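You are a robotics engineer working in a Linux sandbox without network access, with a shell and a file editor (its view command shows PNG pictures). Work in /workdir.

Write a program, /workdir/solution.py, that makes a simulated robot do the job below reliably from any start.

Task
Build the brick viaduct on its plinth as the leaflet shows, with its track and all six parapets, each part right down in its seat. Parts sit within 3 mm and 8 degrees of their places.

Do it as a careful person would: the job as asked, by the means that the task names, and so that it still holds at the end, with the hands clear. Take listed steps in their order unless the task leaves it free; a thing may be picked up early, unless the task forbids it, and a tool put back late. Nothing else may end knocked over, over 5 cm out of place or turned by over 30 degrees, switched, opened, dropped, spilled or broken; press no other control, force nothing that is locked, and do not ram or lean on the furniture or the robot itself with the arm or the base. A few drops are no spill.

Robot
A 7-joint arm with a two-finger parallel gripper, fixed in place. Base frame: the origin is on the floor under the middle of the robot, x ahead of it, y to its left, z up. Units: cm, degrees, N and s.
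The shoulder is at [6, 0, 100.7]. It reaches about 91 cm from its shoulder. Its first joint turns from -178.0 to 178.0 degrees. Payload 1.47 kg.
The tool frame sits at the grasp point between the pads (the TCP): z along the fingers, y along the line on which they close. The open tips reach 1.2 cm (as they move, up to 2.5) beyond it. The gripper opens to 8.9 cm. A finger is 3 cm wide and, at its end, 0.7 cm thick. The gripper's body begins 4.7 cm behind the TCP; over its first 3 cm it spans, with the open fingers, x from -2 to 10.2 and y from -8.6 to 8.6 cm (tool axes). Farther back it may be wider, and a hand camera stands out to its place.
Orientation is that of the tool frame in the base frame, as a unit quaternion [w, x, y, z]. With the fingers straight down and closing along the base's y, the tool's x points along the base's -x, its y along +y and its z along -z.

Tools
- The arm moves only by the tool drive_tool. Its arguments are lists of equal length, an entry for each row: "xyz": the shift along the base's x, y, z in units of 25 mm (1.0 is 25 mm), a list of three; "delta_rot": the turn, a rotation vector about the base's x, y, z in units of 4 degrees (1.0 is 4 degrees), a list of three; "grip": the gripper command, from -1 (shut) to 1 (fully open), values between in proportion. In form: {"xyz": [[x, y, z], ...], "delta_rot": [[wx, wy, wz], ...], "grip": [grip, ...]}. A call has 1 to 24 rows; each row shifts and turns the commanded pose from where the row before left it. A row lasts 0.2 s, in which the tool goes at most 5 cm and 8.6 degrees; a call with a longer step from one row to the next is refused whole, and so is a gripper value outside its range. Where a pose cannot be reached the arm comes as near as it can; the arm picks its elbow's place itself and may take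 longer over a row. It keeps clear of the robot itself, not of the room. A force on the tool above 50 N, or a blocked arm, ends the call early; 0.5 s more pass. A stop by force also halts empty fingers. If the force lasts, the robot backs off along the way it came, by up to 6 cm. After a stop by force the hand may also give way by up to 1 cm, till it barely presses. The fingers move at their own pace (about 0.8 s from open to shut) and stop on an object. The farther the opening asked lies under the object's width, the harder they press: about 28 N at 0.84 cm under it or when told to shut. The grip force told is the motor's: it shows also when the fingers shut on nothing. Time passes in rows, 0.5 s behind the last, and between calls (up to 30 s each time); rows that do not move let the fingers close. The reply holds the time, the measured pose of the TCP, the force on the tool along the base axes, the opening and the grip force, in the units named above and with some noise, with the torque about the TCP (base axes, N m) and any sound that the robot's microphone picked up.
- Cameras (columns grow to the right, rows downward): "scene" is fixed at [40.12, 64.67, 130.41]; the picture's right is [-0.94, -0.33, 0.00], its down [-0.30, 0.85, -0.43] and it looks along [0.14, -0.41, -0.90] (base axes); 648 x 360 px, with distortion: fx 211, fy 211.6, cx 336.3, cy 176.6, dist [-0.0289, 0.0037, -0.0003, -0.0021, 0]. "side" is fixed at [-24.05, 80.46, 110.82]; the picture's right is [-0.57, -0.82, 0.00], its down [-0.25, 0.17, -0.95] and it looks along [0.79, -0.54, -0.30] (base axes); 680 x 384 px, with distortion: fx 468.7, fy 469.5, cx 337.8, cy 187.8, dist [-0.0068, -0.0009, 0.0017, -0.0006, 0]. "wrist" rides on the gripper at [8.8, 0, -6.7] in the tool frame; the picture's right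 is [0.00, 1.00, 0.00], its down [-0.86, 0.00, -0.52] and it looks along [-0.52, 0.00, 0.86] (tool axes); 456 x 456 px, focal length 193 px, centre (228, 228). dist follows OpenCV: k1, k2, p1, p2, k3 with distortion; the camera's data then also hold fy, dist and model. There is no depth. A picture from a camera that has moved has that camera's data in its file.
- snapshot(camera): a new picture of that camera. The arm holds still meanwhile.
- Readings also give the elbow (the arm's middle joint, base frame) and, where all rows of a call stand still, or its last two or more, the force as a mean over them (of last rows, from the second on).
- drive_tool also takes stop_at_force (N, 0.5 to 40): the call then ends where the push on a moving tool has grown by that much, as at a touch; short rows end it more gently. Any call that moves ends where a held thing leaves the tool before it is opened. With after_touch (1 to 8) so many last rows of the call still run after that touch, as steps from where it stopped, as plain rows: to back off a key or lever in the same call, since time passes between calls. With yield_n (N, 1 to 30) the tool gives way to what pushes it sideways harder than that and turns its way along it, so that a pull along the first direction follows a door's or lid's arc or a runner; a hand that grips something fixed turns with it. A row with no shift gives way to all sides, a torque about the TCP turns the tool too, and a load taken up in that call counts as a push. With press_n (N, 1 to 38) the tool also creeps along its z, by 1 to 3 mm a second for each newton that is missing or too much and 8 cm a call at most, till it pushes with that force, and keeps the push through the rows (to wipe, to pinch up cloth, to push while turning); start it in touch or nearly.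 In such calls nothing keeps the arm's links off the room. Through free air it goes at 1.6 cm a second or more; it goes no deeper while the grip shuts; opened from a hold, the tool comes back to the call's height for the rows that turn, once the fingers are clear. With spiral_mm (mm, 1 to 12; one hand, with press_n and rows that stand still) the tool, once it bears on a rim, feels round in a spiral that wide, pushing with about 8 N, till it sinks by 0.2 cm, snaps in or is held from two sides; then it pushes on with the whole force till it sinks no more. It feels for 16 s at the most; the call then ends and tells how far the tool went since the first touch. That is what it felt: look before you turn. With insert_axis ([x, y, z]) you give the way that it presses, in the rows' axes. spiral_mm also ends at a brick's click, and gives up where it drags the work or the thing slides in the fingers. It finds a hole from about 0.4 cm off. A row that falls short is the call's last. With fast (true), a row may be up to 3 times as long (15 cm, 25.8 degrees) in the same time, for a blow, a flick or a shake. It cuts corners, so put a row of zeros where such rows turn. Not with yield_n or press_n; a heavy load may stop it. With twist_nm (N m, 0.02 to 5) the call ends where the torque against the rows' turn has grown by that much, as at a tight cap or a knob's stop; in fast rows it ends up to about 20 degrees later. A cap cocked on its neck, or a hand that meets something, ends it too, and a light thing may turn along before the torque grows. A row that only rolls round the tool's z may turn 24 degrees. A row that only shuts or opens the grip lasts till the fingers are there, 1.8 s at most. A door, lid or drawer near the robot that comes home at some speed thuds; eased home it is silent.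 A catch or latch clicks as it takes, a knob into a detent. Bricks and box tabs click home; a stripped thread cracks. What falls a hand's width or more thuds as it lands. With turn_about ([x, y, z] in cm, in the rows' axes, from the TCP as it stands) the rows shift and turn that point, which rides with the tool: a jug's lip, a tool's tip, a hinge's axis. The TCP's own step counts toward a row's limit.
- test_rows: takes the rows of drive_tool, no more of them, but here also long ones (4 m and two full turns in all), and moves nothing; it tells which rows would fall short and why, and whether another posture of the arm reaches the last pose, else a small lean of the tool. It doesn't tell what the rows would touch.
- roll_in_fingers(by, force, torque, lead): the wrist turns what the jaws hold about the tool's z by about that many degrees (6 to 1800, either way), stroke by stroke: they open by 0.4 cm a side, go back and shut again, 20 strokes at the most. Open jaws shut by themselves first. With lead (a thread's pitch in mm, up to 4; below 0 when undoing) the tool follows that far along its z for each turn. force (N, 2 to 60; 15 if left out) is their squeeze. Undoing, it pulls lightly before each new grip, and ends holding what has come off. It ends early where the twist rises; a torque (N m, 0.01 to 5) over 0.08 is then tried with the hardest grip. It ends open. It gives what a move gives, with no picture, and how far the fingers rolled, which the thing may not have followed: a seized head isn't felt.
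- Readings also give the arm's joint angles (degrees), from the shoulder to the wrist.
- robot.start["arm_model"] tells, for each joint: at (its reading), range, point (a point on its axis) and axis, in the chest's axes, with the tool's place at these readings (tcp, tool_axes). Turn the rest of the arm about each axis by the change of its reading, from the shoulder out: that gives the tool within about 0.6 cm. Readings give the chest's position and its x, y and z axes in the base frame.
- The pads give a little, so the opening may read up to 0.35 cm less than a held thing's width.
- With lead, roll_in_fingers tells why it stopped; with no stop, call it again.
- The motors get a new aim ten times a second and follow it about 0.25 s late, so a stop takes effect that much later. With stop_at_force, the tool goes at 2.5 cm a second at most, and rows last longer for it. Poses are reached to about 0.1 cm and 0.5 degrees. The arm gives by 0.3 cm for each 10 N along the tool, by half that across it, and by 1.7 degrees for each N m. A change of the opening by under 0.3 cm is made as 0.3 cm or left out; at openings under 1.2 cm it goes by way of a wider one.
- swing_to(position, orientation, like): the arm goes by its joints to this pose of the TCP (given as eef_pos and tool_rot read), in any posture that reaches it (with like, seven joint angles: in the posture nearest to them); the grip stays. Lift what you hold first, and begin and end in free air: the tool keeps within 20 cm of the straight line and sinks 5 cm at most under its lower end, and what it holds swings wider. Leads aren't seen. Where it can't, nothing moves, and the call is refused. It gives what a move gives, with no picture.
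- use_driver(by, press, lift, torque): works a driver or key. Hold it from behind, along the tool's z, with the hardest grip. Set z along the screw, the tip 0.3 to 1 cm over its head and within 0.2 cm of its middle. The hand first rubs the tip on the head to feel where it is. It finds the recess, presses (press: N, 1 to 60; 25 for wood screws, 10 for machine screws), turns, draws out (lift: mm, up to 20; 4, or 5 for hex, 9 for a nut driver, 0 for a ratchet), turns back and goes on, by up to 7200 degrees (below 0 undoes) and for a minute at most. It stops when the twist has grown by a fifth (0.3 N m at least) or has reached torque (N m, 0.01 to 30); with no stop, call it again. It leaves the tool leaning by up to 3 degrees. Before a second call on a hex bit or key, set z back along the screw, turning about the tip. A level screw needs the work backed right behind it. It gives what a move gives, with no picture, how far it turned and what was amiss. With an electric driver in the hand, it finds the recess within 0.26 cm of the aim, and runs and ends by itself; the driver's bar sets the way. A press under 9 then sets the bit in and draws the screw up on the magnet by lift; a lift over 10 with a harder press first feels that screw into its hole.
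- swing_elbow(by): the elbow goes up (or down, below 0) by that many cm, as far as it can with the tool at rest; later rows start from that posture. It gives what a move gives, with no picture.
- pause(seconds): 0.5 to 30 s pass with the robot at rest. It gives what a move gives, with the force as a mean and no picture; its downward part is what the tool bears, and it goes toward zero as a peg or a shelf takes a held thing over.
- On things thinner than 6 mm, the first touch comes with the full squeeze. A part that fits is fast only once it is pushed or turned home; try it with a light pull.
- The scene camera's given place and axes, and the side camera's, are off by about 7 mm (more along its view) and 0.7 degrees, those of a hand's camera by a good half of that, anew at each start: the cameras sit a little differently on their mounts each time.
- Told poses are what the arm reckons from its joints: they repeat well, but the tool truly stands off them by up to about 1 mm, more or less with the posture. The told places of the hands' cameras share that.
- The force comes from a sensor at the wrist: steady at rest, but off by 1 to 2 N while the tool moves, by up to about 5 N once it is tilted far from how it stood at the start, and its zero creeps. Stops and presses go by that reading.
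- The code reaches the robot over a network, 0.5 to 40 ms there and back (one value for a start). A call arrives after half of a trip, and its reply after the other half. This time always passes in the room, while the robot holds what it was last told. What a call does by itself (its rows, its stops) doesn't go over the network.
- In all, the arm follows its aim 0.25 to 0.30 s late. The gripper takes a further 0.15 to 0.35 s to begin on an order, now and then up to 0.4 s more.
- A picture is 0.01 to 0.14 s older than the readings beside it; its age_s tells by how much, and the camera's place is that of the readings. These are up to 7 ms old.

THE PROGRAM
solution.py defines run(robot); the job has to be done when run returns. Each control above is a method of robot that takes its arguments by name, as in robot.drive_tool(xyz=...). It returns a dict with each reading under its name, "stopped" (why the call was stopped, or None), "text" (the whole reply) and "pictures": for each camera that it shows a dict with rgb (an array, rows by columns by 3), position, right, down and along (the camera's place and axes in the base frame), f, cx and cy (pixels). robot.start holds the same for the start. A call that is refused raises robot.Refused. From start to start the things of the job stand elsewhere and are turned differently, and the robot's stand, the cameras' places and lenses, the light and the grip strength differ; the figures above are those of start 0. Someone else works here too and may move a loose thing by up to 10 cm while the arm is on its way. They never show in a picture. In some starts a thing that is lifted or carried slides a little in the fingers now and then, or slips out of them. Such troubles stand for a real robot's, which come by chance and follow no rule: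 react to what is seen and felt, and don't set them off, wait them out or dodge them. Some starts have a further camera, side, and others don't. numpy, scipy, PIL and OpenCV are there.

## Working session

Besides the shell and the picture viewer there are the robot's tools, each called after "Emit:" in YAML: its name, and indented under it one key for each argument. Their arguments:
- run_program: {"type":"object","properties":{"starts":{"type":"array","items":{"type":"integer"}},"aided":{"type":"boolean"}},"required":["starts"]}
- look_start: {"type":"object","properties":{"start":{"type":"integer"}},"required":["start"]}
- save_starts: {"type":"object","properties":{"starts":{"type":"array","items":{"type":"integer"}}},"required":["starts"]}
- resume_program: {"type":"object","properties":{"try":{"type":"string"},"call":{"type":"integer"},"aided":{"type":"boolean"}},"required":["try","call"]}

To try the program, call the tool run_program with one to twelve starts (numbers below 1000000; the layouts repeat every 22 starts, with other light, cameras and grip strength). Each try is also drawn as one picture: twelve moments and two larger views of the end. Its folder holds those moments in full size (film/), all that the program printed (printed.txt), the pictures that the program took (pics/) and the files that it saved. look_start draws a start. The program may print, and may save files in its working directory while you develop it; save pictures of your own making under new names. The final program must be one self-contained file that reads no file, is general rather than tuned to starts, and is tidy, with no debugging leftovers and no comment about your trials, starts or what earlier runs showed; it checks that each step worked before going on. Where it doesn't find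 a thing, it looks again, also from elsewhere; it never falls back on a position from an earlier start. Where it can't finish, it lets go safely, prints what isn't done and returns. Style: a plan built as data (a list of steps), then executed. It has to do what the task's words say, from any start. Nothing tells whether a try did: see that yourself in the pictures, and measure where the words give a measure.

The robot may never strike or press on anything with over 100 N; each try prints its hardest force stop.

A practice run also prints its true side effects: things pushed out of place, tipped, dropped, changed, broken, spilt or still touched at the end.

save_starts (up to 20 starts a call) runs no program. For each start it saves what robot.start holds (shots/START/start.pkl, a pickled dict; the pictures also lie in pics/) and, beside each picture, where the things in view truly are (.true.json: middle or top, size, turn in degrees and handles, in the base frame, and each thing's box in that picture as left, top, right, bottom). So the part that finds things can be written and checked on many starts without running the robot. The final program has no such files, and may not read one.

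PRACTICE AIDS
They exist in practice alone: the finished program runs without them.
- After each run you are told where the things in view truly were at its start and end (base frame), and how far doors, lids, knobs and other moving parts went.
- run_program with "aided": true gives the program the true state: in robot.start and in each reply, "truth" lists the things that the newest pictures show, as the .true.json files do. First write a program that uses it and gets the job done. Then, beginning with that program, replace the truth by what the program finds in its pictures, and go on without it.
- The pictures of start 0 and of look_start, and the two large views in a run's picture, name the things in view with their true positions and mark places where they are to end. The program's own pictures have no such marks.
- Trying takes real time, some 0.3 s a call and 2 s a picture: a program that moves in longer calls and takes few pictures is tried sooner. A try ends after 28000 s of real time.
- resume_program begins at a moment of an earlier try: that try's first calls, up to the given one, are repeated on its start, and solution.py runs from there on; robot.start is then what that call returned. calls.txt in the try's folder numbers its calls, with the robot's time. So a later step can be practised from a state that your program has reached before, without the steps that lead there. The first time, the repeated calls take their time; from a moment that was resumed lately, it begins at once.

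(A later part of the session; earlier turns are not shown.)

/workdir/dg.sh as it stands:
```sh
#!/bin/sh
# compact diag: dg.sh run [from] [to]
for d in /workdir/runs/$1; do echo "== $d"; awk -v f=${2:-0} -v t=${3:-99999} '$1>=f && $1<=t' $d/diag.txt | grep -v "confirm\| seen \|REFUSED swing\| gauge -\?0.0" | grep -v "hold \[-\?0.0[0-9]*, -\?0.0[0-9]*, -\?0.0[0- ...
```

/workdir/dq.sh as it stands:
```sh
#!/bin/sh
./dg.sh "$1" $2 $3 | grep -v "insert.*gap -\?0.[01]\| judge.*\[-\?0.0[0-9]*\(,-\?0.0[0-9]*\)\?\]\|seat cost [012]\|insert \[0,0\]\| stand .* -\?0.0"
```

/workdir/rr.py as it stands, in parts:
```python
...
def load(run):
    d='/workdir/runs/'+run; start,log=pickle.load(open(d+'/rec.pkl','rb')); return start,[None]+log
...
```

Emit:
run_program:
  starts: [300,301,302,303,304,305,306,307,308,309,310,311]

```text
start 300: the program ran to its end; ended at 1106 s after 711 calls; force stops 0; side effects: none; picture: runs/036_start300/film.png
truly, at the start (base frame, cm): viaduct abutment middle [61.0, 39.0, 81.6], turned -90.0 degrees; viaduct pier middle [35.0, 37.3, 80.6], turned 92.0 degrees; viaduct track middle [39.0, 9.0, 76.3], turned -90.0 degrees; viaduct abutment middle [58.6, 32.8, 81.6], turned 2.0 degrees; viaduct pier middle [56.1, 23.5, 80.6], turned -41.0 degrees; viaduct track middle [39.0, -8.0, 76.3], turned -90.0 degrees; viaduct arch middle [61.0, -25.0, 77.6], turned -90.0 degrees; deck slab middle [43.5, 40.5, 75.8], turned 84.0 degrees; parapet wall middle [37.5, -25.1, 76.4], turned -90.0 degrees; parapet wall middle [37.5, -36.9, 76.4], turned -90.0 degrees; viaduct arch middle [61.0, -36.5, 77.6], turned -90.0 degrees; deck slab middle [40.5, 31.0, 75.8], turned 0.0 degrees; parapet wall middle [41.5, -25.1, 76.4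], turned -90.0 degrees; parapet wall middle [41.5, -36.9, 76.4], turned -90.0 degrees; viaduct arch middle [52.8, -26.0, 77.6], turned 130.0 degrees; deck slab middle [40.5, 22.5, 75.8], turned 0.0 degrees
truly, at the end (base frame, cm): viaduct abutment middle [54.5, 15.0, 83.0], turned -90.0 degrees; viaduct pier middle [54.5, 5.0, 82.0], turned 90.0 degrees; viaduct track middle [54.6, 7.3, 88.5], turned -90.0 degrees; viaduct abutment middle [54.5, -13.9, 83.0], turned 90.0 degrees; viaduct pier middle [54.5, -4.0, 82.0], turned -90.0 degrees; viaduct track middle [54.5, -6.2, 88.5], turned -90.0 degrees; viaduct arch middle [54.6, 0.5, 85.2], turned -90.0 degrees; deck slab middle [54.6, 0.6, 87.8], turned 90.0 degrees; parapet wall middle [56.8, -8.4, 88.8], turned -89.0 degrees; parapet wall middle [56.9, 0.5, 88.8], turned -90.0 degrees; viaduct arch middle [54.6, 9.5, 85.2], turned -90.0 degrees; deck slab middle [54.6, 9.5, 87.8], turned -90.0 degrees; parapet wall middle [52.3, 0.5, 88.8], turned -90.0 degrees; parapet wall middle [52.3, 9.5, 88.8], turned -90.0 degrees; viaduct arch middle [54.6, -8.4, 85.2], turned 90.0 degrees; deck slab middle [54.5, -8.4, 87.8], turned -90.0 degrees
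the parapet has left the fingers
the fingers missed the parapet
the viaduct is built
calls 711 sim 1106 real 1261 cpu 84

start 301: the program ran to its end; ended at 990 s after 607 calls; force stops 0; side effects: none; picture: runs/036_start301/film.png
truly, at the start (base frame, cm): viaduct abutment middle [28.8, 44.7, 81.6], turned -54.0 degrees; viaduct pier middle [16.0, 54.6, 75.0], turned -26.0 degrees; viaduct track middle [38.9, 16.3, 76.3], turned -45.0 degrees; viaduct abutment middle [33.5, 50.0, 81.6], turned 144.0 degrees; viaduct pier middle [41.5, 40.7, 80.6], turned 48.0 degrees; viaduct track middle [50.9, 4.2, 76.3], turned -45.0 degrees; viaduct arch middle [78.5, 7.8, 77.6], turned -45.0 degrees; deck slab middle [12.0, 37.1, 75.8], turned -65.0 degrees; parapet wall middle [61.9, -8.9, 76.4], turned -45.0 degrees; parapet wall middle [70.3, -17.3, 76.4], turned -45.0 degrees; viaduct arch middle [86.6, -0.4, 77.6], turned -45.0 degrees; deck slab middle [24.4, 32.9, 75.8], turned 45.0 degrees; parapet wall middle [78.6, -21.9, 74.8], turned 33.0 degrees; parapet wall middle [82.5, -8.8, 76.0], turned 73.0 degrees; viaduct arch middle [74.2, 2.3, 77.6], turned -53.0 degrees; deck slab middle [30.4, 26.9, 75.8], turned 45.0 degrees
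truly, at the end (base frame, cm): viaduct abutment middle [45.6, 31.5, 83.0], turned -45.0 degrees; viaduct pier middle [59.1, 18.0, 82.0], turned 135.0 degrees; viaduct track middle [60.7, 16.5, 88.5], turned -45.0 degrees; viaduct abutment middle [66.1, 11.0, 83.0], turned 135.0 degrees; viaduct pier middle [52.7, 24.4, 82.0], turned 135.0 degrees; viaduct track middle [51.1, 26.1, 88.5], turned -45.0 degrees; viaduct arch middle [55.9, 21.3, 85.2], turned -45.0 degrees; deck slab middle [55.9, 21.3, 87.8], turned -45.0 degrees; parapet wall middle [57.5, 23.0, 88.8], turned -45.0 degrees; parapet wall middle [63.9, 16.6, 88.8], turned -45.0 degrees; viaduct arch middle [62.3, 14.9, 85.2], turned -45.0 degrees; deck slab middle [49.5, 27.7, 87.8], turned -45.0 degrees; parapet wall middle [54.3, 19.8, 88.8], turned -45.0 degrees; parapet wall middle [60.7, 13.3, 88.8], turned -45.0 degrees; viaduct arch middle [49.5, 27.7, 85.2], turned -45.0 degrees; deck slab middle [62.3, 15.0, 87.8], turned 135.0 degrees
the parapet has left the fingers
the viaduct is built
calls 607 sim 990 real 1201 cpu 100

start 302: the program ran to its end; ended at 973 s after 619 calls; force stops 0; side effects: none; picture: runs/036_start302/film.png
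truly, at the start (base frame, cm): viaduct abutment middle [22.6, 63.6, 81.6], turned -45.0 degrees; viaduct pier middle [17.3, 54.5, 80.6], turned -1.0 degrees; viaduct track middle [28.3, 26.9, 76.3], turned -45.0 degrees; viaduct abutment middle [28.3, 58.0, 81.6], turned -45.0 degrees; viaduct pier middle [25.2, 48.6, 80.6], turned -171.0 degrees; viaduct track middle [40.3, 14.8, 76.3], turned -45.0 degrees; viaduct arch middle [67.9, 18.4, 77.6], turned -45.0 degrees; deck slab middle [0.4, 49.0, 75.6], turned -110.0 degrees; parapet wall middle [51.3, 1.7, 76.4], turned -45.0 degrees; parapet wall middle [59.7, -6.6, 76.4], turned -45.0 degrees; viaduct arch middle [81.1, 8.3, 77.0], turned -158.0 degrees; deck slab middle [13.8, 43.5, 75.8], turned 45.0 degrees; parapet wall middle [61.9, 13.4, 76.0], turned 3.0 degrees; parapet wall middle [62.5, -3.8, 76.4], turned -45.0 degrees; viaduct arch middle [72.4, -0.4, 77.0], turned -71.0 degrees; deck slab middle [20.8, 39.2, 75.8], turned -137.0 degrees
truly, at the end (base frame, cm): viaduct abutment middle [55.5, 21.6, 83.0], turned 135.0 degrees; viaduct pier middle [42.1, 35.0, 82.0], turned -45.0 degrees; viaduct track middle [50.1, 27.1, 88.5], turned -45.0 degrees; viaduct abutment middle [35.0, 42.1, 83.0], turned -45.0 degrees; viaduct pier middle [48.5, 28.6, 82.0], turned 135.0 degrees; viaduct track middle [40.5, 36.7, 88.5], turned -45.0 degrees; viaduct arch middle [38.9, 38.3, 85.2], turned -45.0 degrees; deck slab middle [51.7, 25.5, 87.8], turned -45.0 degrees; parapet wall middle [53.3, 27.1, 88.8], turned -45.0 degrees; parapet wall middle [46.8, 33.6, 88.8], turned -45.0 degrees; viaduct arch middle [51.7, 25.5, 85.2], turned 135.0 degrees; deck slab middle [38.9, 38.2, 87.8], turned -45.0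 degrees; parapet wall middle [43.7, 30.3, 88.8], turned -45.0 degrees; parapet wall middle [37.3, 36.6, 88.8], turned -45.0 degrees; viaduct arch middle [45.3, 31.9, 85.2], turned -45.0 degrees; deck slab middle [45.2, 31.9, 87.8], turned 135.0 degrees
the abutment has left the fingers
the parapet has left the fingers
the parapet has left the fingers
the viaduct is built
calls 619 sim 973 real 1190 cpu 101

start 303: the program ran to its end; ended at 963 s after 608 calls; force stops 0; side effects: none; picture: runs/036_start303/film.png
truly, at the start (base frame, cm): viaduct abutment middle [25.0, 62.3, 81.6], turned -143.0 degrees; viaduct pier middle [23.6, 54.3, 80.6], turned 37.0 degrees; viaduct track middle [31.8, 23.3, 76.3], turned -45.0 degrees; viaduct abutment middle [31.5, 45.8, 81.6], turned -97.0 degrees; viaduct pier middle [19.1, 50.6, 80.6], turned -29.0 degrees; viaduct track middle [43.8, 11.3, 76.3], turned -45.0 degrees; viaduct arch middle [71.4, 14.8, 77.6], turned -45.0 degrees; deck slab middle [6.7, 43.9, 75.8], turned -33.0 degrees; parapet wall middle [71.9, -0.5, 76.2], turned 48.0 degrees; parapet wall middle [63.2, -10.2, 76.4], turned -45.0 degrees; viaduct arch middle [86.3, 3.9, 77.0], turned -51.0 degrees; deck slab middle [14.3, 36.1, 75.8], turned -147.0 degrees; parapet wall middle [57.7, 1.0, 76.4], turned -45.0 degrees; parapet wall middle [66.0, -7.4, 76.4], turned -45.0 degrees; viaduct arch middle [78.9, -4.9, 77.0], turned 159.0 degrees; deck slab middle [23.3, 33.9, 75.8], turned 45.0 degrees
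truly, at the end (base frame, cm): viaduct abutment middle [59.1, 18.0, 83.0], turned 135.0 degrees; viaduct pier middle [45.7, 31.5, 82.0], turned -45.0 degrees; viaduct track middle [53.7, 23.5, 88.5], turned -45.0 degrees; viaduct abutment middle [38.6, 38.5, 83.0], turned -45.0 degrees; viaduct pier middle [52.0, 25.1, 82.0], turned -45.0 degrees; viaduct track middle [44.1, 33.1, 88.5], turned -45.0 degrees; viaduct arch middle [42.5, 34.7, 85.2], turned -45.0 degrees; deck slab middle [48.8, 28.3, 87.8], turned -45.0 degrees; parapet wall middle [47.2, 26.6, 88.8], turned 135.0 degrees; parapet wall middle [50.4, 29.9, 88.8], turned -45.0 degrees; viaduct arch middle [55.2, 22.0, 85.2], turned -45.0 degrees; deck slab middle [55.3, 22.0, 87.8], turned 135.0 degrees; parapet wall middle [40.8, 33.0, 88.8], turned -45.0 degrees; parapet wall middle [56.9, 23.6, 88.8], turned -45.0 degrees; viaduct arch middle [48.8, 28.3, 85.2], turned 135.0 degrees; deck slab middle [42.5, 34.7, 87.8], turned 135.0 degrees
the deck has left the fingers
the viaduct is built
calls 608 sim 963 real 1241 cpu 121

start 304: the program ran to its end; ended at 979 s after 591 calls; force stops 0; side effects: none; picture: runs/036_start304/film.png
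truly, at the start (base frame, cm): viaduct abutment middle [14.6, 50.9, 81.6], turned 47.0 degrees; viaduct pier middle [20.7, 52.7, 80.6], turned 43.0 degrees; viaduct track middle [21.2, 33.9, 76.3], turned -45.0 degrees; viaduct abutment middle [21.2, 65.1, 81.6], turned -45.0 degrees; viaduct pier middle [2.0, 59.3, 80.6], turned -153.0 degrees; viaduct track middle [33.2, 21.9, 76.3], turned -45.0 degrees; viaduct arch middle [60.8, 25.5, 77.6], turned -45.0 degrees; deck slab middle [-4.7, 55.5, 75.8], turned -35.0 degrees; parapet wall middle [44.3, 8.8, 76.4], turned -45.0 degrees; parapet wall middle [63.9, 10.8, 76.0], turned -141.0 degrees; viaduct arch middle [68.9, 17.3, 77.6], turned -45.0 degrees; deck slab middle [12.0, 61.7, 75.8], turned 32.0 degrees; parapet wall middle [70.1, 4.5, 74.3], turned 17.0 degrees; parapet wall middle [55.4, 3.3, 76.4], turned -45.0 degrees; viaduct arch middle [51.5, 15.8, 77.6], turned -144.0 degrees; deck slab middle [9.1, 40.4, 75.8], turned 59.0 degrees
truly, at the end (base frame, cm): viaduct abutment middle [48.4, 28.6, 83.0], turned 135.0 degrees; viaduct pier middle [41.4, 35.7, 82.0], turned -45.0 degrees; viaduct track middle [33.4, 43.8, 88.5], turned -45.0 degrees; viaduct abutment middle [28.0, 49.2, 83.0], turned -45.0 degrees; viaduct pier middle [35.0, 42.1, 82.0], turned 135.0 degrees; viaduct track middle [42.8, 34.1, 88.5], turned -46.0 degrees; viaduct arch middle [31.9, 45.3, 85.2], turned -45.0 degrees; deck slab middle [38.2, 38.9, 87.8], turned -45.0 degrees; parapet wall middle [39.8, 40.5, 88.8], turned -45.0 degrees; parapet wall middle [36.6, 37.3, 88.8], turned 135.0 degrees; viaduct arch middle [38.2, 38.9, 85.2], turned -45.0 degrees; deck slab middle [31.8, 45.4, 87.8], turned -45.0 degrees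; parapet wall middle [42.9, 30.8, 88.8], turned -45.0 degrees; parapet wall middle [46.1, 34.0, 88.8], turned -45.0 degrees; viaduct arch middle [44.5, 32.5, 85.2], turned 135.0 degrees; deck slab middle [44.5, 32.4, 87.8], turned 135.0 degrees
the viaduct is built
calls 591 sim 979 real 1193 cpu 93

start 305: the program ran to its end; ended at 1438 s after 888 calls; force stops 0; side effects: none; picture: runs/036_start305/film.png
truly, at the start (base frame, cm): viaduct abutment middle [29.4, 57.8, 81.6], turned -103.0 degrees; viaduct pier middle [15.4, 51.8, 79.4], turned -26.0 degrees; viaduct track middle [42.4, 26.9, 76.3], turned -45.0 degrees; viaduct abutment middle [42.1, 58.6, 81.6], turned 55.0 degrees; viaduct pier middle [39.4, 50.7, 80.6], turned 135.0 degrees; viaduct track middle [54.4, 14.8, 76.3], turned -45.0 degrees; viaduct arch middle [82.0, 18.4, 77.6], turned -45.0 degrees; deck slab middle [21.9, 49.5, 75.8], turned 45.0 degrees; parapet wall middle [89.6, -3.1, 74.9], turned 99.0 degrees; parapet wall middle [73.8, -6.6, 76.4], turned -45.0 degrees; viaduct arch middle [89.5, 7.5, 77.6], turned 90.0 degrees; deck slab middle [27.9, 43.5, 75.8], turned 45.0 degrees; parapet wall middle [68.3, 4.5, 76.4], turned -45.0 degrees; parapet wall middle [76.7, -3.8, 76.4], turned -45.0 degrees; viaduct arch middle [74.2, 12.9, 77.6], turned 5.0 degrees; deck slab middle [34.4, 36.6, 75.8], turned 70.0 degrees
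truly, at the end (base frame, cm): viaduct abutment middle [49.1, 42.1, 83.0], turned -45.0 degrees; viaduct pier middle [62.6, 28.7, 82.0], turned -45.0 degrees; viaduct track middle [54.7, 36.6, 88.5], turned -45.0 degrees; viaduct abutment middle [69.6, 21.6, 83.0], turned 135.0 degrees; viaduct pier middle [56.2, 35.0, 82.0], turned 135.0 degrees; viaduct track middle [64.3, 27.1, 88.5], turned -45.0 degrees; viaduct arch middle [59.4, 31.9, 85.2], turned -45.0 degrees; deck slab middle [65.8, 25.5, 87.8], turned -45.0 degrees; parapet wall middle [64.2, 23.9, 88.8], turned 135.0 degrees; parapet wall middle [61.1, 33.5, 88.8], turned -45.0 degrees; viaduct arch middle [65.8, 25.5, 85.2], turned 135.0 degrees; deck slab middle [53.0, 38.3, 87.8], turned -45.0 degrees; parapet wall middle [54.7, 39.9, 88.8], turned -45.0 degrees; parapet wall middle [51.4, 36.7, 88.8], turned -45.0 degrees; viaduct arch middle [53.0, 38.3, 85.2], turned -45.0 degrees; deck slab middle [59.4, 31.9, 87.8], turned 135.0 degrees
there is no free way
there is no free way
the viaduct is built
calls 888 sim 1438 real 1547 cpu 130

start 306: the program ran to its end; ended at 990 s after 619 calls; force stops 0; side effects: none; picture: runs/036_start306/film.png
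truly, at the start (base frame, cm): viaduct abutment middle [26.2, 60.1, 81.6], turned -45.0 degrees; viaduct pier middle [13.3, 45.3, 80.6], turned -39.0 degrees; viaduct track middle [31.8, 23.3, 76.3], turned -45.0 degrees; viaduct abutment middle [6.7, 45.8, 81.6], turned -31.0 degrees; viaduct pier middle [9.8, 53.4, 79.4], turned -66.0 degrees; viaduct track middle [43.8, 11.3, 76.3], turned -45.0 degrees; viaduct arch middle [71.4, 14.8, 77.6], turned -45.0 degrees; deck slab middle [27.3, 44.5, 75.8], turned 107.0 degrees; parapet wall middle [72.8, -13.6, 74.8], turned -107.0 degrees; parapet wall middle [63.2, -10.2, 76.4], turned -45.0 degrees; viaduct arch middle [87.1, 5.4, 76.4], turned 75.0 degrees; deck slab middle [17.3, 40.0, 75.8], turned 45.0 degrees; parapet wall middle [57.7, 1.0, 76.4], turned -45.0 degrees; parapet wall middle [68.0, -6.3, 76.0], turned 126.0 degrees; viaduct arch middle [69.7, 4.6, 77.6], turned -45.0 degrees; deck slab middle [22.1, 32.2, 75.8], turned 51.0 degrees
truly, at the end (base frame, cm): viaduct abutment middle [38.6, 38.5, 83.0], turned -45.0 degrees; viaduct pier middle [45.7, 31.5, 82.0], turned -45.0 degrees; viaduct track middle [53.6, 23.5, 88.5], turned -45.0 degrees; viaduct abutment middle [59.0, 18.0, 83.0], turned 135.0 degrees; viaduct pier middle [52.0, 25.1, 82.0], turned -45.0 degrees; viaduct track middle [44.0, 33.1, 88.5], turned -44.0 degrees; viaduct arch middle [42.4, 34.7, 85.2], turned -45.0 degrees; deck slab middle [48.9, 28.3, 87.8], turned 135.0 degrees; parapet wall middle [40.9, 33.1, 88.8], turned -45.0 degrees; parapet wall middle [44.1, 36.3, 88.8], turned -45.0 degrees; viaduct arch middle [55.2, 21.9, 85.2], turned 135.0 degrees; deck slab middle [42.5, 34.7, 87.8], turned 135.0 degrees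; parapet wall middle [50.5, 29.9, 88.8], turned -46.0 degrees; parapet wall middle [53.6, 20.3, 88.8], turned 135.0 degrees; viaduct arch middle [48.9, 28.3, 85.2], turned -45.0 degrees; deck slab middle [55.2, 21.9, 87.8], turned 135.0 degrees
the arch has left the fingers
the arch has left the fingers
the viaduct is built
calls 619 sim 990 real 1280 cpu 113

start 307: the program ran to its end; ended at 961 s after 584 calls; force stops 0; side effects: none; picture: runs/036_start307/film.png
truly, at the start (base frame, cm): viaduct abutment middle [61.0, 39.0, 81.6], turned -90.0 degrees; viaduct pier middle [62.7, 24.3, 80.6], turned 5.0 degrees; viaduct track middle [39.0, 9.0, 76.3], turned -90.0 degrees; viaduct abutment middle [54.1, 27.1, 81.6], turned -173.0 degrees; viaduct pier middle [54.9, 21.4, 80.6], turned -98.0 degrees; viaduct track middle [39.0, -8.0, 76.3], turned -90.0 degrees; viaduct arch middle [57.1, -23.1, 77.6], turned 21.0 degrees; deck slab middle [34.8, 44.8, 75.5], turned -56.0 degrees; parapet wall middle [37.5, -25.1, 76.4], turned -90.0 degrees; parapet wall middle [37.5, -36.9, 76.4], turned -90.0 degrees; viaduct arch middle [42.2, -45.7, 76.4], turned -11.0 degrees; deck slab middle [38.3, 32.7, 75.8], turned -104.0 degrees; parapet wall middle [41.5, -25.1, 76.4], turned -90.0 degrees; parapet wall middle [41.5, -36.9, 76.4], turned -90.0 degrees; viaduct arch middle [53.8, -34.2, 77.6], turned 123.0 degrees; deck slab middle [40.5, 22.5, 75.8], turned 0.0 degrees
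truly, at the end (base frame, cm): viaduct abutment middle [54.5, 15.0, 83.0], turned -90.0 degrees; viaduct pier middle [54.5, -4.0, 82.0], turned 90.0 degrees; viaduct track middle [54.6, 7.3, 88.5], turned -90.0 degrees; viaduct abutment middle [54.5, -14.0, 83.0], turned 90.0 degrees; viaduct pier middle [54.5, 5.0, 82.0], turned -90.0 degrees; viaduct track middle [54.6, -6.2, 88.5], turned -90.0 degrees; viaduct arch middle [54.5, -8.5, 85.2], turned 90.0 degrees; deck slab middle [54.6, 0.5, 87.8], turned -90.0 degrees; parapet wall middle [56.8, -8.6, 88.8], turned -90.0 degrees; parapet wall middle [52.3, 0.5, 88.8], turned -90.0 degrees; viaduct arch middle [54.6, 0.5, 85.2], turned -90.0 degrees; deck slab middle [54.6, 9.5, 87.8], turned -90.0 degrees; parapet wall middle [56.8, 0.5, 88.8], turned -90.0 degrees; parapet wall middle [52.3, 9.5, 88.8], turned -91.0 degrees; viaduct arch middle [54.6, 9.5, 85.2], turned 90.0 degrees; deck slab middle [54.6, -8.6, 87.8], turned 90.0 degrees
the fingers missed the parapet
the viaduct is built
calls 584 sim 961 real 1154 cpu 84

start 308: the program ran to its end; ended at 2058 s after 1253 calls; force stops 0; side effects: none; picture: runs/036_start308/film.png
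truly, at the start (base frame, cm): viaduct abutment middle [33.4, 64.2, 81.6], turned 90.0 degrees; viaduct pier middle [33.5, 51.1, 80.6], turned 60.0 degrees; viaduct track middle [42.4, 26.9, 76.3], turned -45.0 degrees; viaduct abutment middle [40.8, 48.3, 81.6], turned 165.0 degrees; viaduct pier middle [45.8, 53.6, 80.6], turned -92.0 degrees; viaduct track middle [54.4, 14.8, 76.3], turned -45.0 degrees; viaduct arch middle [84.1, 12.9, 77.6], turned 141.0 degrees; deck slab middle [19.3, 53.0, 75.7], turned 26.0 degrees; parapet wall middle [65.5, 1.7, 76.4], turned -45.0 degrees; parapet wall middle [79.4, 19.2, 76.0], turned -153.0 degrees; viaduct arch middle [88.8, -0.1, 77.0], turned -167.0 degrees; deck slab middle [26.0, 43.9, 75.8], turned -98.0 degrees; parapet wall middle [68.3, 4.5, 76.4], turned -45.0 degrees; parapet wall middle [82.1, -9.0, 74.8], turned -130.0 degrees; viaduct arch middle [80.3, 8.1, 77.6], turned -45.0 degrees; deck slab middle [33.9, 37.5, 75.8], turned 45.0 degrees
truly, at the end (base frame, cm): viaduct abutment middle [69.7, 21.6, 83.0], turned 135.0 degrees; viaduct pier middle [62.6, 28.7, 82.0], turned 135.0 degrees; viaduct track middle [54.6, 36.7, 88.5], turned -45.0 degrees; viaduct abutment middle [49.2, 42.1, 83.0], turned -45.0 degrees; viaduct pier middle [56.2, 35.1, 82.0], turned -45.0 degrees; viaduct track middle [64.3, 27.1, 88.5], turned -45.0 degrees; viaduct arch middle [59.4, 31.9, 85.2], turned 135.0 degrees; deck slab middle [65.8, 25.6, 87.8], turned -45.0 degrees; parapet wall middle [61.1, 33.5, 88.8], turned -45.0 degrees; parapet wall middle [57.8, 30.3, 88.8], turned -45.0 degrees; viaduct arch middle [65.8, 25.5, 85.2], turned 135.0 degrees; deck slab middle [59.4, 31.9, 87.8], turned -45.0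 degrees; parapet wall middle [54.7, 39.9, 88.8], turned -45.0 degrees; parapet wall middle [51.4, 36.6, 88.8], turned -45.0 degrees; viaduct arch middle [53.1, 38.2, 85.2], turned -45.0 degrees; deck slab middle [53.1, 38.2, 87.8], turned 135.0 degrees
the track has left the fingers
the parapet has left the fingers
the parapet has left the fingers
no parapet is in sight
no parapet is in sight
no parapet is in sight
not done: near right parapet
calls 1253 sim 2058 real 2050 cpu 248

start 309: the program ran to its end; ended at 1247 s after 774 calls; force stops 0; side effects: none; picture: runs/036_start309/film.png
truly, at the start (base frame, cm): viaduct abutment middle [34.6, 57.9, 81.6], turned -111.0 degrees; viaduct pier middle [30.4, 50.2, 80.6], turned -45.0 degrees; viaduct track middle [42.4, 19.8, 76.3], turned -45.0 degrees; viaduct abutment middle [45.2, 46.8, 81.6], turned 67.0 degrees; viaduct pier middle [20.7, 56.9, 76.4], turned 56.0 degrees; viaduct track middle [54.4, 7.8, 76.3], turned -45.0 degrees; viaduct arch middle [82.0, 11.3, 77.6], turned -45.0 degrees; deck slab middle [21.1, 45.9, 75.8], turned -57.0 degrees; parapet wall middle [65.5, -5.4, 76.4], turned -45.0 degrees; parapet wall middle [73.8, -13.7, 76.4], turned -45.0 degrees; viaduct arch middle [90.2, 3.2, 77.6], turned -45.0 degrees; deck slab middle [27.9, 36.4, 75.8], turned 45.0 degrees; parapet wall middle [68.3, -2.5, 76.4], turned -45.0 degrees; parapet wall middle [79.6, -10.8, 75.8], turned 141.0 degrees; viaduct arch middle [80.3, 1.1, 77.6], turned -45.0 degrees; deck slab middle [30.3, 26.4, 75.8], turned 28.0 degrees
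truly, at the end (base frame, cm): viaduct abutment middle [49.1, 35.0, 83.0], turned -45.0 degrees; viaduct pier middle [56.3, 27.9, 82.0], turned -45.0 degrees; viaduct track middle [54.5, 29.6, 88.5], turned -45.0 degrees; viaduct abutment middle [69.7, 14.5, 83.0], turned 135.0 degrees; viaduct pier middle [62.6, 21.6, 82.0], turned -45.0 degrees; viaduct track middle [64.2, 19.9, 88.5], turned -45.0 degrees; viaduct arch middle [59.4, 24.7, 85.2], turned -45.0 degrees; deck slab middle [59.4, 24.7, 87.8], turned -45.0 degrees; parapet wall middle [67.5, 19.9, 88.8], turned -45.0 degrees; parapet wall middle [54.6, 32.7, 88.8], turned -45.0 degrees; viaduct arch middle [65.8, 18.3, 85.2], turned 135.0 degrees; deck slab middle [53.0, 31.1, 87.8], turned -45.0 degrees; parapet wall middle [61.1, 26.3, 88.8], turned -45.0 degrees; parapet wall middle [57.8, 23.1, 88.8], turned 135.0 degrees; viaduct arch middle [53.1, 31.1, 85.2], turned -45.0 degrees; deck slab middle [65.8, 18.3, 87.8], turned -45.0 degrees
the viaduct is built
calls 774 sim 1246 real 1421 cpu 125

start 310: the program ran to its end; ended at 996 s after 621 calls; force stops 0; side effects: none; picture: runs/036_start310/film.png
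truly, at the start (base frame, cm): viaduct abutment middle [29.1, 63.7, 81.6], turned -162.0 degrees; viaduct pier middle [12.2, 66.2, 76.4], turned -129.0 degrees; viaduct track middle [35.4, 26.9, 76.3], turned -45.0 degrees; viaduct abutment middle [26.2, 53.0, 81.6], turned -143.0 degrees; viaduct pier middle [37.9, 49.9, 80.6], turned -22.0 degrees; viaduct track middle [47.4, 14.8, 76.3], turned -45.0 degrees; viaduct arch middle [75.0, 18.4, 77.6], turned -45.0 degrees; deck slab middle [11.3, 54.0, 75.4], turned -3.0 degrees; parapet wall middle [58.4, 1.7, 76.4], turned -45.0 degrees; parapet wall middle [66.8, -6.6, 76.4], turned -45.0 degrees; viaduct arch middle [83.1, 10.3, 77.6], turned -45.0 degrees; deck slab middle [20.9, 43.5, 75.8], turned 45.0 degrees; parapet wall middle [80.5, 0.1, 76.0], turned -84.0 degrees; parapet wall middle [69.6, -3.8, 76.4], turned -45.0 degrees; viaduct arch middle [69.9, 9.9, 77.6], turned -17.0 degrees; deck slab middle [26.9, 37.5, 75.8], turned 45.0 degrees
truly, at the end (base frame, cm): viaduct abutment middle [62.6, 21.6, 83.0], turned 134.0 degrees; viaduct pier middle [55.5, 28.7, 82.0], turned 135.0 degrees; viaduct track middle [57.1, 27.1, 88.5], turned -45.0 degrees; viaduct abutment middle [42.1, 42.1, 83.0], turned -45.0 degrees; viaduct pier middle [49.2, 35.0, 82.0], turned -45.0 degrees; viaduct track middle [47.6, 36.6, 88.5], turned -45.0 degrees; viaduct arch middle [52.4, 31.9, 85.2], turned -45.0 degrees; deck slab middle [52.4, 31.9, 87.8], turned -45.0 degrees; parapet wall middle [54.0, 33.5, 88.8], turned -45.0 degrees; parapet wall middle [44.5, 36.5, 88.8], turned -45.0 degrees; viaduct arch middle [58.8, 25.5, 85.2], turned -45.0 degrees; deck slab middle [58.8, 25.5, 87.8], turned -45.0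 degrees; parapet wall middle [57.2, 23.8, 88.8], turned -45.0 degrees; parapet wall middle [47.6, 39.8, 88.8], turned -45.0 degrees; viaduct arch middle [46.0, 38.2, 85.2], turned -45.0 degrees; deck slab middle [46.0, 38.2, 87.8], turned 135.0 degrees
the viaduct is built
calls 621 sim 996 real 1193 cpu 94

start 311: the program ran to its end; ended at 874 s after 529 calls; force stops 0; side effects: none; picture: runs/036_start311/film.png
truly, at the start (base frame, cm): viaduct abutment middle [54.2, 14.2, 81.6], turned 30.0 degrees; viaduct pier middle [52.4, 1.9, 80.6], turned 13.0 degrees; viaduct track middle [34.0, -16.0, 76.3], turned -90.0 degrees; viaduct abutment middle [34.6, 29.5, 76.5], turned 30.0 degrees; viaduct pier middle [53.9, 8.1, 80.6], turned -94.0 degrees; viaduct track middle [34.0, -33.0, 76.3], turned -90.0 degrees; viaduct arch middle [51.4, -50.9, 77.6], turned -174.0 degrees; deck slab middle [31.3, 15.8, 75.8], turned -94.0 degrees; parapet wall middle [32.5, -50.1, 76.4], turned -90.0 degrees; parapet wall middle [33.8, -69.5, 74.8], turned -22.0 degrees; viaduct arch middle [56.0, -61.5, 77.6], turned -90.0 degrees; deck slab middle [35.5, 6.0, 75.8], turned 0.0 degrees; parapet wall middle [36.5, -50.1, 76.4], turned -90.0 degrees; parapet wall middle [36.5, -61.9, 76.4], turned -90.0 degrees; viaduct arch middle [47.4, -61.5, 77.6], turned 69.0 degrees; deck slab middle [37.5, -2.7, 75.8], turned -2.0 degrees
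truly, at the end (base frame, cm): viaduct abutment middle [49.5, -10.0, 83.0], turned -90.0 degrees; viaduct pier middle [49.5, -29.0, 82.0], turned 90.0 degrees; viaduct track middle [49.6, -31.3, 88.5], turned -90.0 degrees; viaduct abutment middle [49.5, -38.9, 83.0], turned 90.0 degrees; viaduct pier middle [49.5, -20.0, 82.0], turned -90.0 degrees; viaduct track middle [49.6, -17.8, 88.5], turned -90.0 degrees; viaduct arch middle [49.6, -15.5, 85.2], turned -90.0 degrees; deck slab middle [49.6, -33.4, 87.8], turned -90.0 degrees; parapet wall middle [51.9, -33.4, 88.8], turned -90.0 degrees; parapet wall middle [47.3, -33.3, 88.8], turned -90.0 degrees; viaduct arch middle [49.6, -33.4, 85.2], turned -90.0 degrees; deck slab middle [49.6, -15.4, 87.8], turned -90.0 degrees; parapet wall middle [51.9, -24.5, 88.8], turned -90.0 degrees; parapet wall middle [51.9, -15.4, 88.8], turned -90.0 degrees; viaduct arch middle [49.6, -24.4, 85.2], turned 90.0 degrees; deck slab middle [49.6, -24.5, 87.8], turned -90.0 degrees
the viaduct is built
calls 529 sim 874 real 1111 cpu 87
```

```bash
cd /workdir; ./dq.sh 036_start308 | cut -c1-150 | head -60; ./dq.sh 036_start305 | cut -c1-150;  cut -c1-3 mc3.txt | sort | uniq -c; grep -hv "^OK" mc3.txt | cut -c1-240
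```

```text
== /workdir/runs/036_start308
 111 205 insert [0,1] gap 0.75 seat [0.0,-0.02]
 173 303 P arc(30.9,4.08,2.40 y6 t0) seat cost 3.0 w4.0 o5.8 t32>32 sq1
 208 356 P arc(43.3,-1.79,1.76 y58 t9) arc(-33.00,5.50,2.40 y60 t0) cost 3.4 w4.0 o5.8 t35>44 sq1
 302 501 hold [0.02,-0.01,0.45] [-0.0,0.1,0.1] [0.82,1.02,0.88,0.68,0.82] 
 323 532 P dec(-44.9,-13.08,-0.32 y85 t14) drag [-5.2,-3.0] t0
 404 655 STOP the held thing left the tool; the commanded pose is now the measured one
 404 655 !! the track has left the fingers
 432 702 P tra(8.6,-6.77,0.38 y-2 t0) drag [-37.5,-0.0] t27
 463 753 P tra(-24.3,-6.79,0.39 y-4 t0) seat cost 3.0 w2.5 o4.3 t0>0 sq1
 579 944 !! the parapet has left the fingers
 580 944 STOP stopped in row 1: the held thing left the tool; the commanded pose is now the measured one
 589 958 P par(44.8,-12.81,-0.35 y95 t0) seat cost 4.9 w0.6 o1.8 t20>20 sq1
 615 1003 P par(23.1,5.19,0.85 y72 t0) par(-33.00,-12.00,0.85 y90 t0) cost 4.7 w1.3 o3.1 t15>15 sq0
 625 1023 hold [-0.58,-0.01,0.45] [-2.5,-4.2,0.1] [0.9,0.79,0.65,0.57,0.47,1.0,1.03,0.84] 
 633 1041 stand par(-33.0,-11.93,0.48 y150 t0) -0.37
 681 1117 P par(27.7,-7.10,0.29 y3 t90) drag [-1.2,4.3] t0
 702 1153 P par(26.6,-3.07,0.29 y4 t90) par(-33.00,-12.00,0.29 y109 t90) cost 20.5 w1.7 o3.5 t0>0 sq1
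 732 1212 P par(-33.0,-11.97,0.29 y109 t90) par(-33.00,-12.00,4.39 y120 t90) cost 8.0 w1.7 o3.5 t20>70 sq1
 761 1260 P par(-32.9,-11.95,4.39 y-80 t90) seat cost 6.5 w0.6 o2.4 t58>32 sq1
 770 1276 STOP stopped in row 6: the held thing left the tool; the commanded pose is now the measured one
 770 1276 !! the parapet has left the fingers
 781 1293 MISSING ['parapet']
 812 1332 MISSING ['parapet']
 828 1368 MISSING ['parapet']
 836 1391 judge par(8.9,-2.26,13.60 y0 t0) 0 [-inf,-inf] 
 836 1391 !! no parapet is in sight
 868 1431 MISSING ['parapet']
 884 1454 MISSING ['parapet']
 892 1475 judge par(8.9,-2.26,13.60 y0 t0) 0 [-inf,-inf] 
 892 1475 !! no parapet is in sight
 924 1516 MISSING ['parapet']
 942 1548 MISSING ['parapet']
 950 1571 judge par(8.9,-2.26,13.60 y0 t0) 0 [-inf,-inf] 
 950 1571 !! no parapet is in sight
 984 1614 MISSING ['parapet']
1065 1755 MISSING ['parapet']
1089 1794 MISSING ['parapet']
1110 1824 MISSING ['parapet']
1118 1843 judge par(8.9,-2.26,13.60 y0 t0) 0 [-inf,-inf] 
1118 1843 !! no parapet is in sight
1151 1881 MISSING ['parapet']
1235 2022 MISSING ['parapet']
1252 2052 MISSING ['parapet']
1253 2058 !! not done: near right parapet
== /workdir/runs/036_start305
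 165 286 P arc(25.5,6.49,2.40 y0 t0) arc(-33.00,5.50,2.40 y90 t0) cost 3.9 w4.3 o6.1 t25>25 sq0
 184 323 stand arc(-33.0,5.57,2.50 y90 t0) 0.1
 218 376 P arc(38.5,4.08,2.40 y135 t0) arc(-33.00,5.50,2.40 y120 t0) cost 7.1 w4.3 o6.1 t35>35 sq0
 229 400 hold [0.13,0.01,0.05] [-1.7,0.6,0.7] [0.68,0.42,0.53,0.54,0.64,0.75,0.7,0.45] 
 315 532 insert [0,1] gap 0.52 seat [-0.09,0.02]
 514 828 P par(46.1,-16.30,-0.35 y64 t0) seat cost 3.1 w0.6 o2.4 t20>20 sq1
 552 885 P par(46.0,-3.25,-0.38 y144 t89) drag [2.8,-2.1] t38
 574 922 P par(46.8,-3.83,-0.91 y143 t90) drag [3.1,-11.6] t38
 598 966 P par(49.9,-15.17,-0.91 y143 t90) drag [-0.4,-1.4] t27
 618 1006 P par(49.5,-16.46,-0.91 y143 t90) drag [-2.2,-3.9] t18
 635 1038 P par(47.4,-20.27,-0.91 y143 t90) par(-33.00,-12.00,4.39 y-120 t90) cost 9.1 w1.7 o3.5 t44>46 sq1
 667 1093 P par(-32.9,-11.92,4.39 y-115 t90) seat cost 7.8 w0.6 o2.4 t70>20 sq1
 668 1097 !! there is no free way
 741 1214 !! there is no free way
 814 1327 P par(-32.9,-11.92,4.39 y-115 t90) par(-33.00,-12.00,0.85 y120 t0) cost 8.4 w0.6 o2.4 t70>20 sq1
 888 1438 !! the viaduct is built
      4 BAD
    347 OK 
BAD mc/3_18.pkl start320 92 9 554s pie(-14.35,7.78,4.33 y-105 t132) ['pie(-27.00,5.50,4.45 y-75 t132) -> pie(-27.00,5.50,4.45 y-60 t132) cost 16.2 w4.9 o6.7 t9 sq1', 'pie(-27.00,5.50,4.45 y-60 t132) -> pie(-27.00,5.50,4.45 y-75 t132) cost 1
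BAD mc/3_183.pkl start319 250 9 15s dec(-35.46,-9.94,0.93 y66 t15) ['dec(-33.00,5.50,0.93 y126 t15) -> dec(-33.00,5.50,0.93 y111 t15) cost 4.2 w5.7 o7.5 t6 sq0', 'dec(-33.00,5.50,0.93 y111 t15) -> dec(-33.00,5.50,0.93 y126 t15) cost 4.4 w5.
BAD mc/3_218.pkl start316 258 9 22s dec(-2.14,-6.01,3.71 y60 t132) ['dec(-36.00,5.50,3.71 y-120 t132) -> dec(-36.00,5.50,3.71 y-120 t132) cost 11.6 w5.6 o7.4 t1 sq1', 'dec(-36.00,5.50,3.71 y-120 t132) -> dec(-36.00,5.50,3.71 y-150 t132) cos
BAD mc/3_303.pkl start316 258 9 25s dec(12.00,-6.25,3.79 y54 t130) ['dec(-36.00,5.50,3.79 y-125 t130) -> dec(-36.00,5.50,3.79 y-125 t130) cost 11.6 w5.6 o7.4 t3 sq1', 'dec(-36.00,5.50,3.79 y-125 t130) -> dec(-36.00,5.50,3.79 y-155 t130) cos
```

```bash
cd /workdir && python rr.py 036_start308 764-773 | cut -c1-190; python - <<'E'
import rr
s,log=rr.load('036_start308'); print(log[770][2]['text'][:900]); print(log[771][2]['text'][:600])
for i in range(770,790):
    o=log[i][2]
    if isinstance(o,dict) and ('thud' in o['text'] or 'sound' in o['text']): print(i,[l for l in o['text'].split('\n') if 'thud' in l or 'sound' in l])
E
ls runs/036_start308 runs/036_start308/film
```

```text
764 drive d[0.0, 0.0, -4.0] n2 g2.38  t1268 [23.22, 42.3, 82.85] w 2.39 0.1 F [0.2, 0.3, -0.6]  
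765 snapshot
766 drive d[0.11, 0.08, 0.0] n1 g2.38  t1269 [23.37, 42.32, 82.87] w 2.39 0.0 F [0.4, 0.2, -0.1]  
767 drive d[2.39, 2.41, -2.12] n11 g2.38 5 t1272 [25.78, 44.78, 80.74] w 2.39 0.0 F [0.4, 0.1, -0.4]  
768 drive d[0.0, 0.0, 0.0] n1 g0.00  t1273 [25.78, 44.78, 80.75] w 0.56 26.7 F [0.4, 0.1, -0.3]  
769 drive d[0.0, 0.0, 1.5] n4 g0.00 20 t1274 [25.84, 44.77, 82.26] w 0.56 27.2 F [0.4, 0.2, -0.5]  
770 drive d[0.0, 0.0, 16.0] n6 g0.00  t1276 [25.73, 44.75, 98.3] w 0.0 21.5 F [0.3, 0.3, -0.7] stopped in row 6: the held thi 
771 drive d[0.0, 0.0, 0.0] n1 g1.20  t1278 [25.73, 44.75, 98.31] w 1.21 0.0 F [0.4, 0.3, -0.6]  
772 drive d[-2.39, -2.41, 2.12] n4 g1.20  t1279 [23.3, 42.28, 100.43] w 1.21 0.0 F [0.5, 0.3, -0.6]  
773 drive d[0.0, 0.0, 0.0] n1 g8.89  t1281 [23.31, 42.3, 100.43] w 8.87 0.0 F [0.6, 0.4, -0.4]  

t: 1276.3
eef_pos: [25.73, 44.75, 98.3]
tool_rot: [0.447, -0.335, 0.808, 0.187]
wrist_force: [0.3, 0.3, -0.7]
ft_torque: [0.03, -0.04, 0.01]
width: 0.0
grip_force: 21.5
joint angles: [67.3, -15.0, 0.0, 144.6, -106.1, 19.4, -60.7]
elbow: [4.99, -2.3, 130.38]
joints allow a turn about the tool's z of: [240.0, -110.0]
chest position: [-0.01, -0.01, 100.69]
chest axes: [[1.0, 0.0, 0.0], [0.0, 1.0, 0.0], [0.0, 0.0, 1.0]]
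heard: thud
stopped in row 6: the held thing left the tool; the commanded pose is now the measured one
t: 1277.7
eef_pos: [25.73, 44.75, 98.31]
tool_rot: [0.447, -0.335, 0.808, 0.187]
wrist_force: [0.4, 0.3, -0.6]
mean force: [0.32, 0.4, -0.49]
ft_torque: [0.02, -0.03, 0.01]
width: 1.21
grip_force: 0.0
joint angles: [67.3, -15.0, 0.0, 144.6, -106.2, 19.4, -60.6]
elbow: [4.99, -2.3, 130.38]
joints allow a turn about the tool's z of: [240.0, -110.0]
chest position: [-0.01, -0.01, 100.69]
chest axes: [[1.0, 0.0, 0.0], [0.0, 1.0, 0.0], [0.0, 0.0, 1.0]]
770 ['heard: thud']
runs/036_start308:
__pycache__
calls.txt
diag.txt
film
film.png
pics
printed.txt
rec.pkl
solution.py
states.pkl
via_used.py

runs/036_start308/film:
00_0s.png
01_56s.png
02_134s.png
03_211s.png
04_328s.png
05_508s.png
06_705s.png
07_916s.png
08_1129s.png
09_1396s.png
10_1717s.png
11_2058s.png
```

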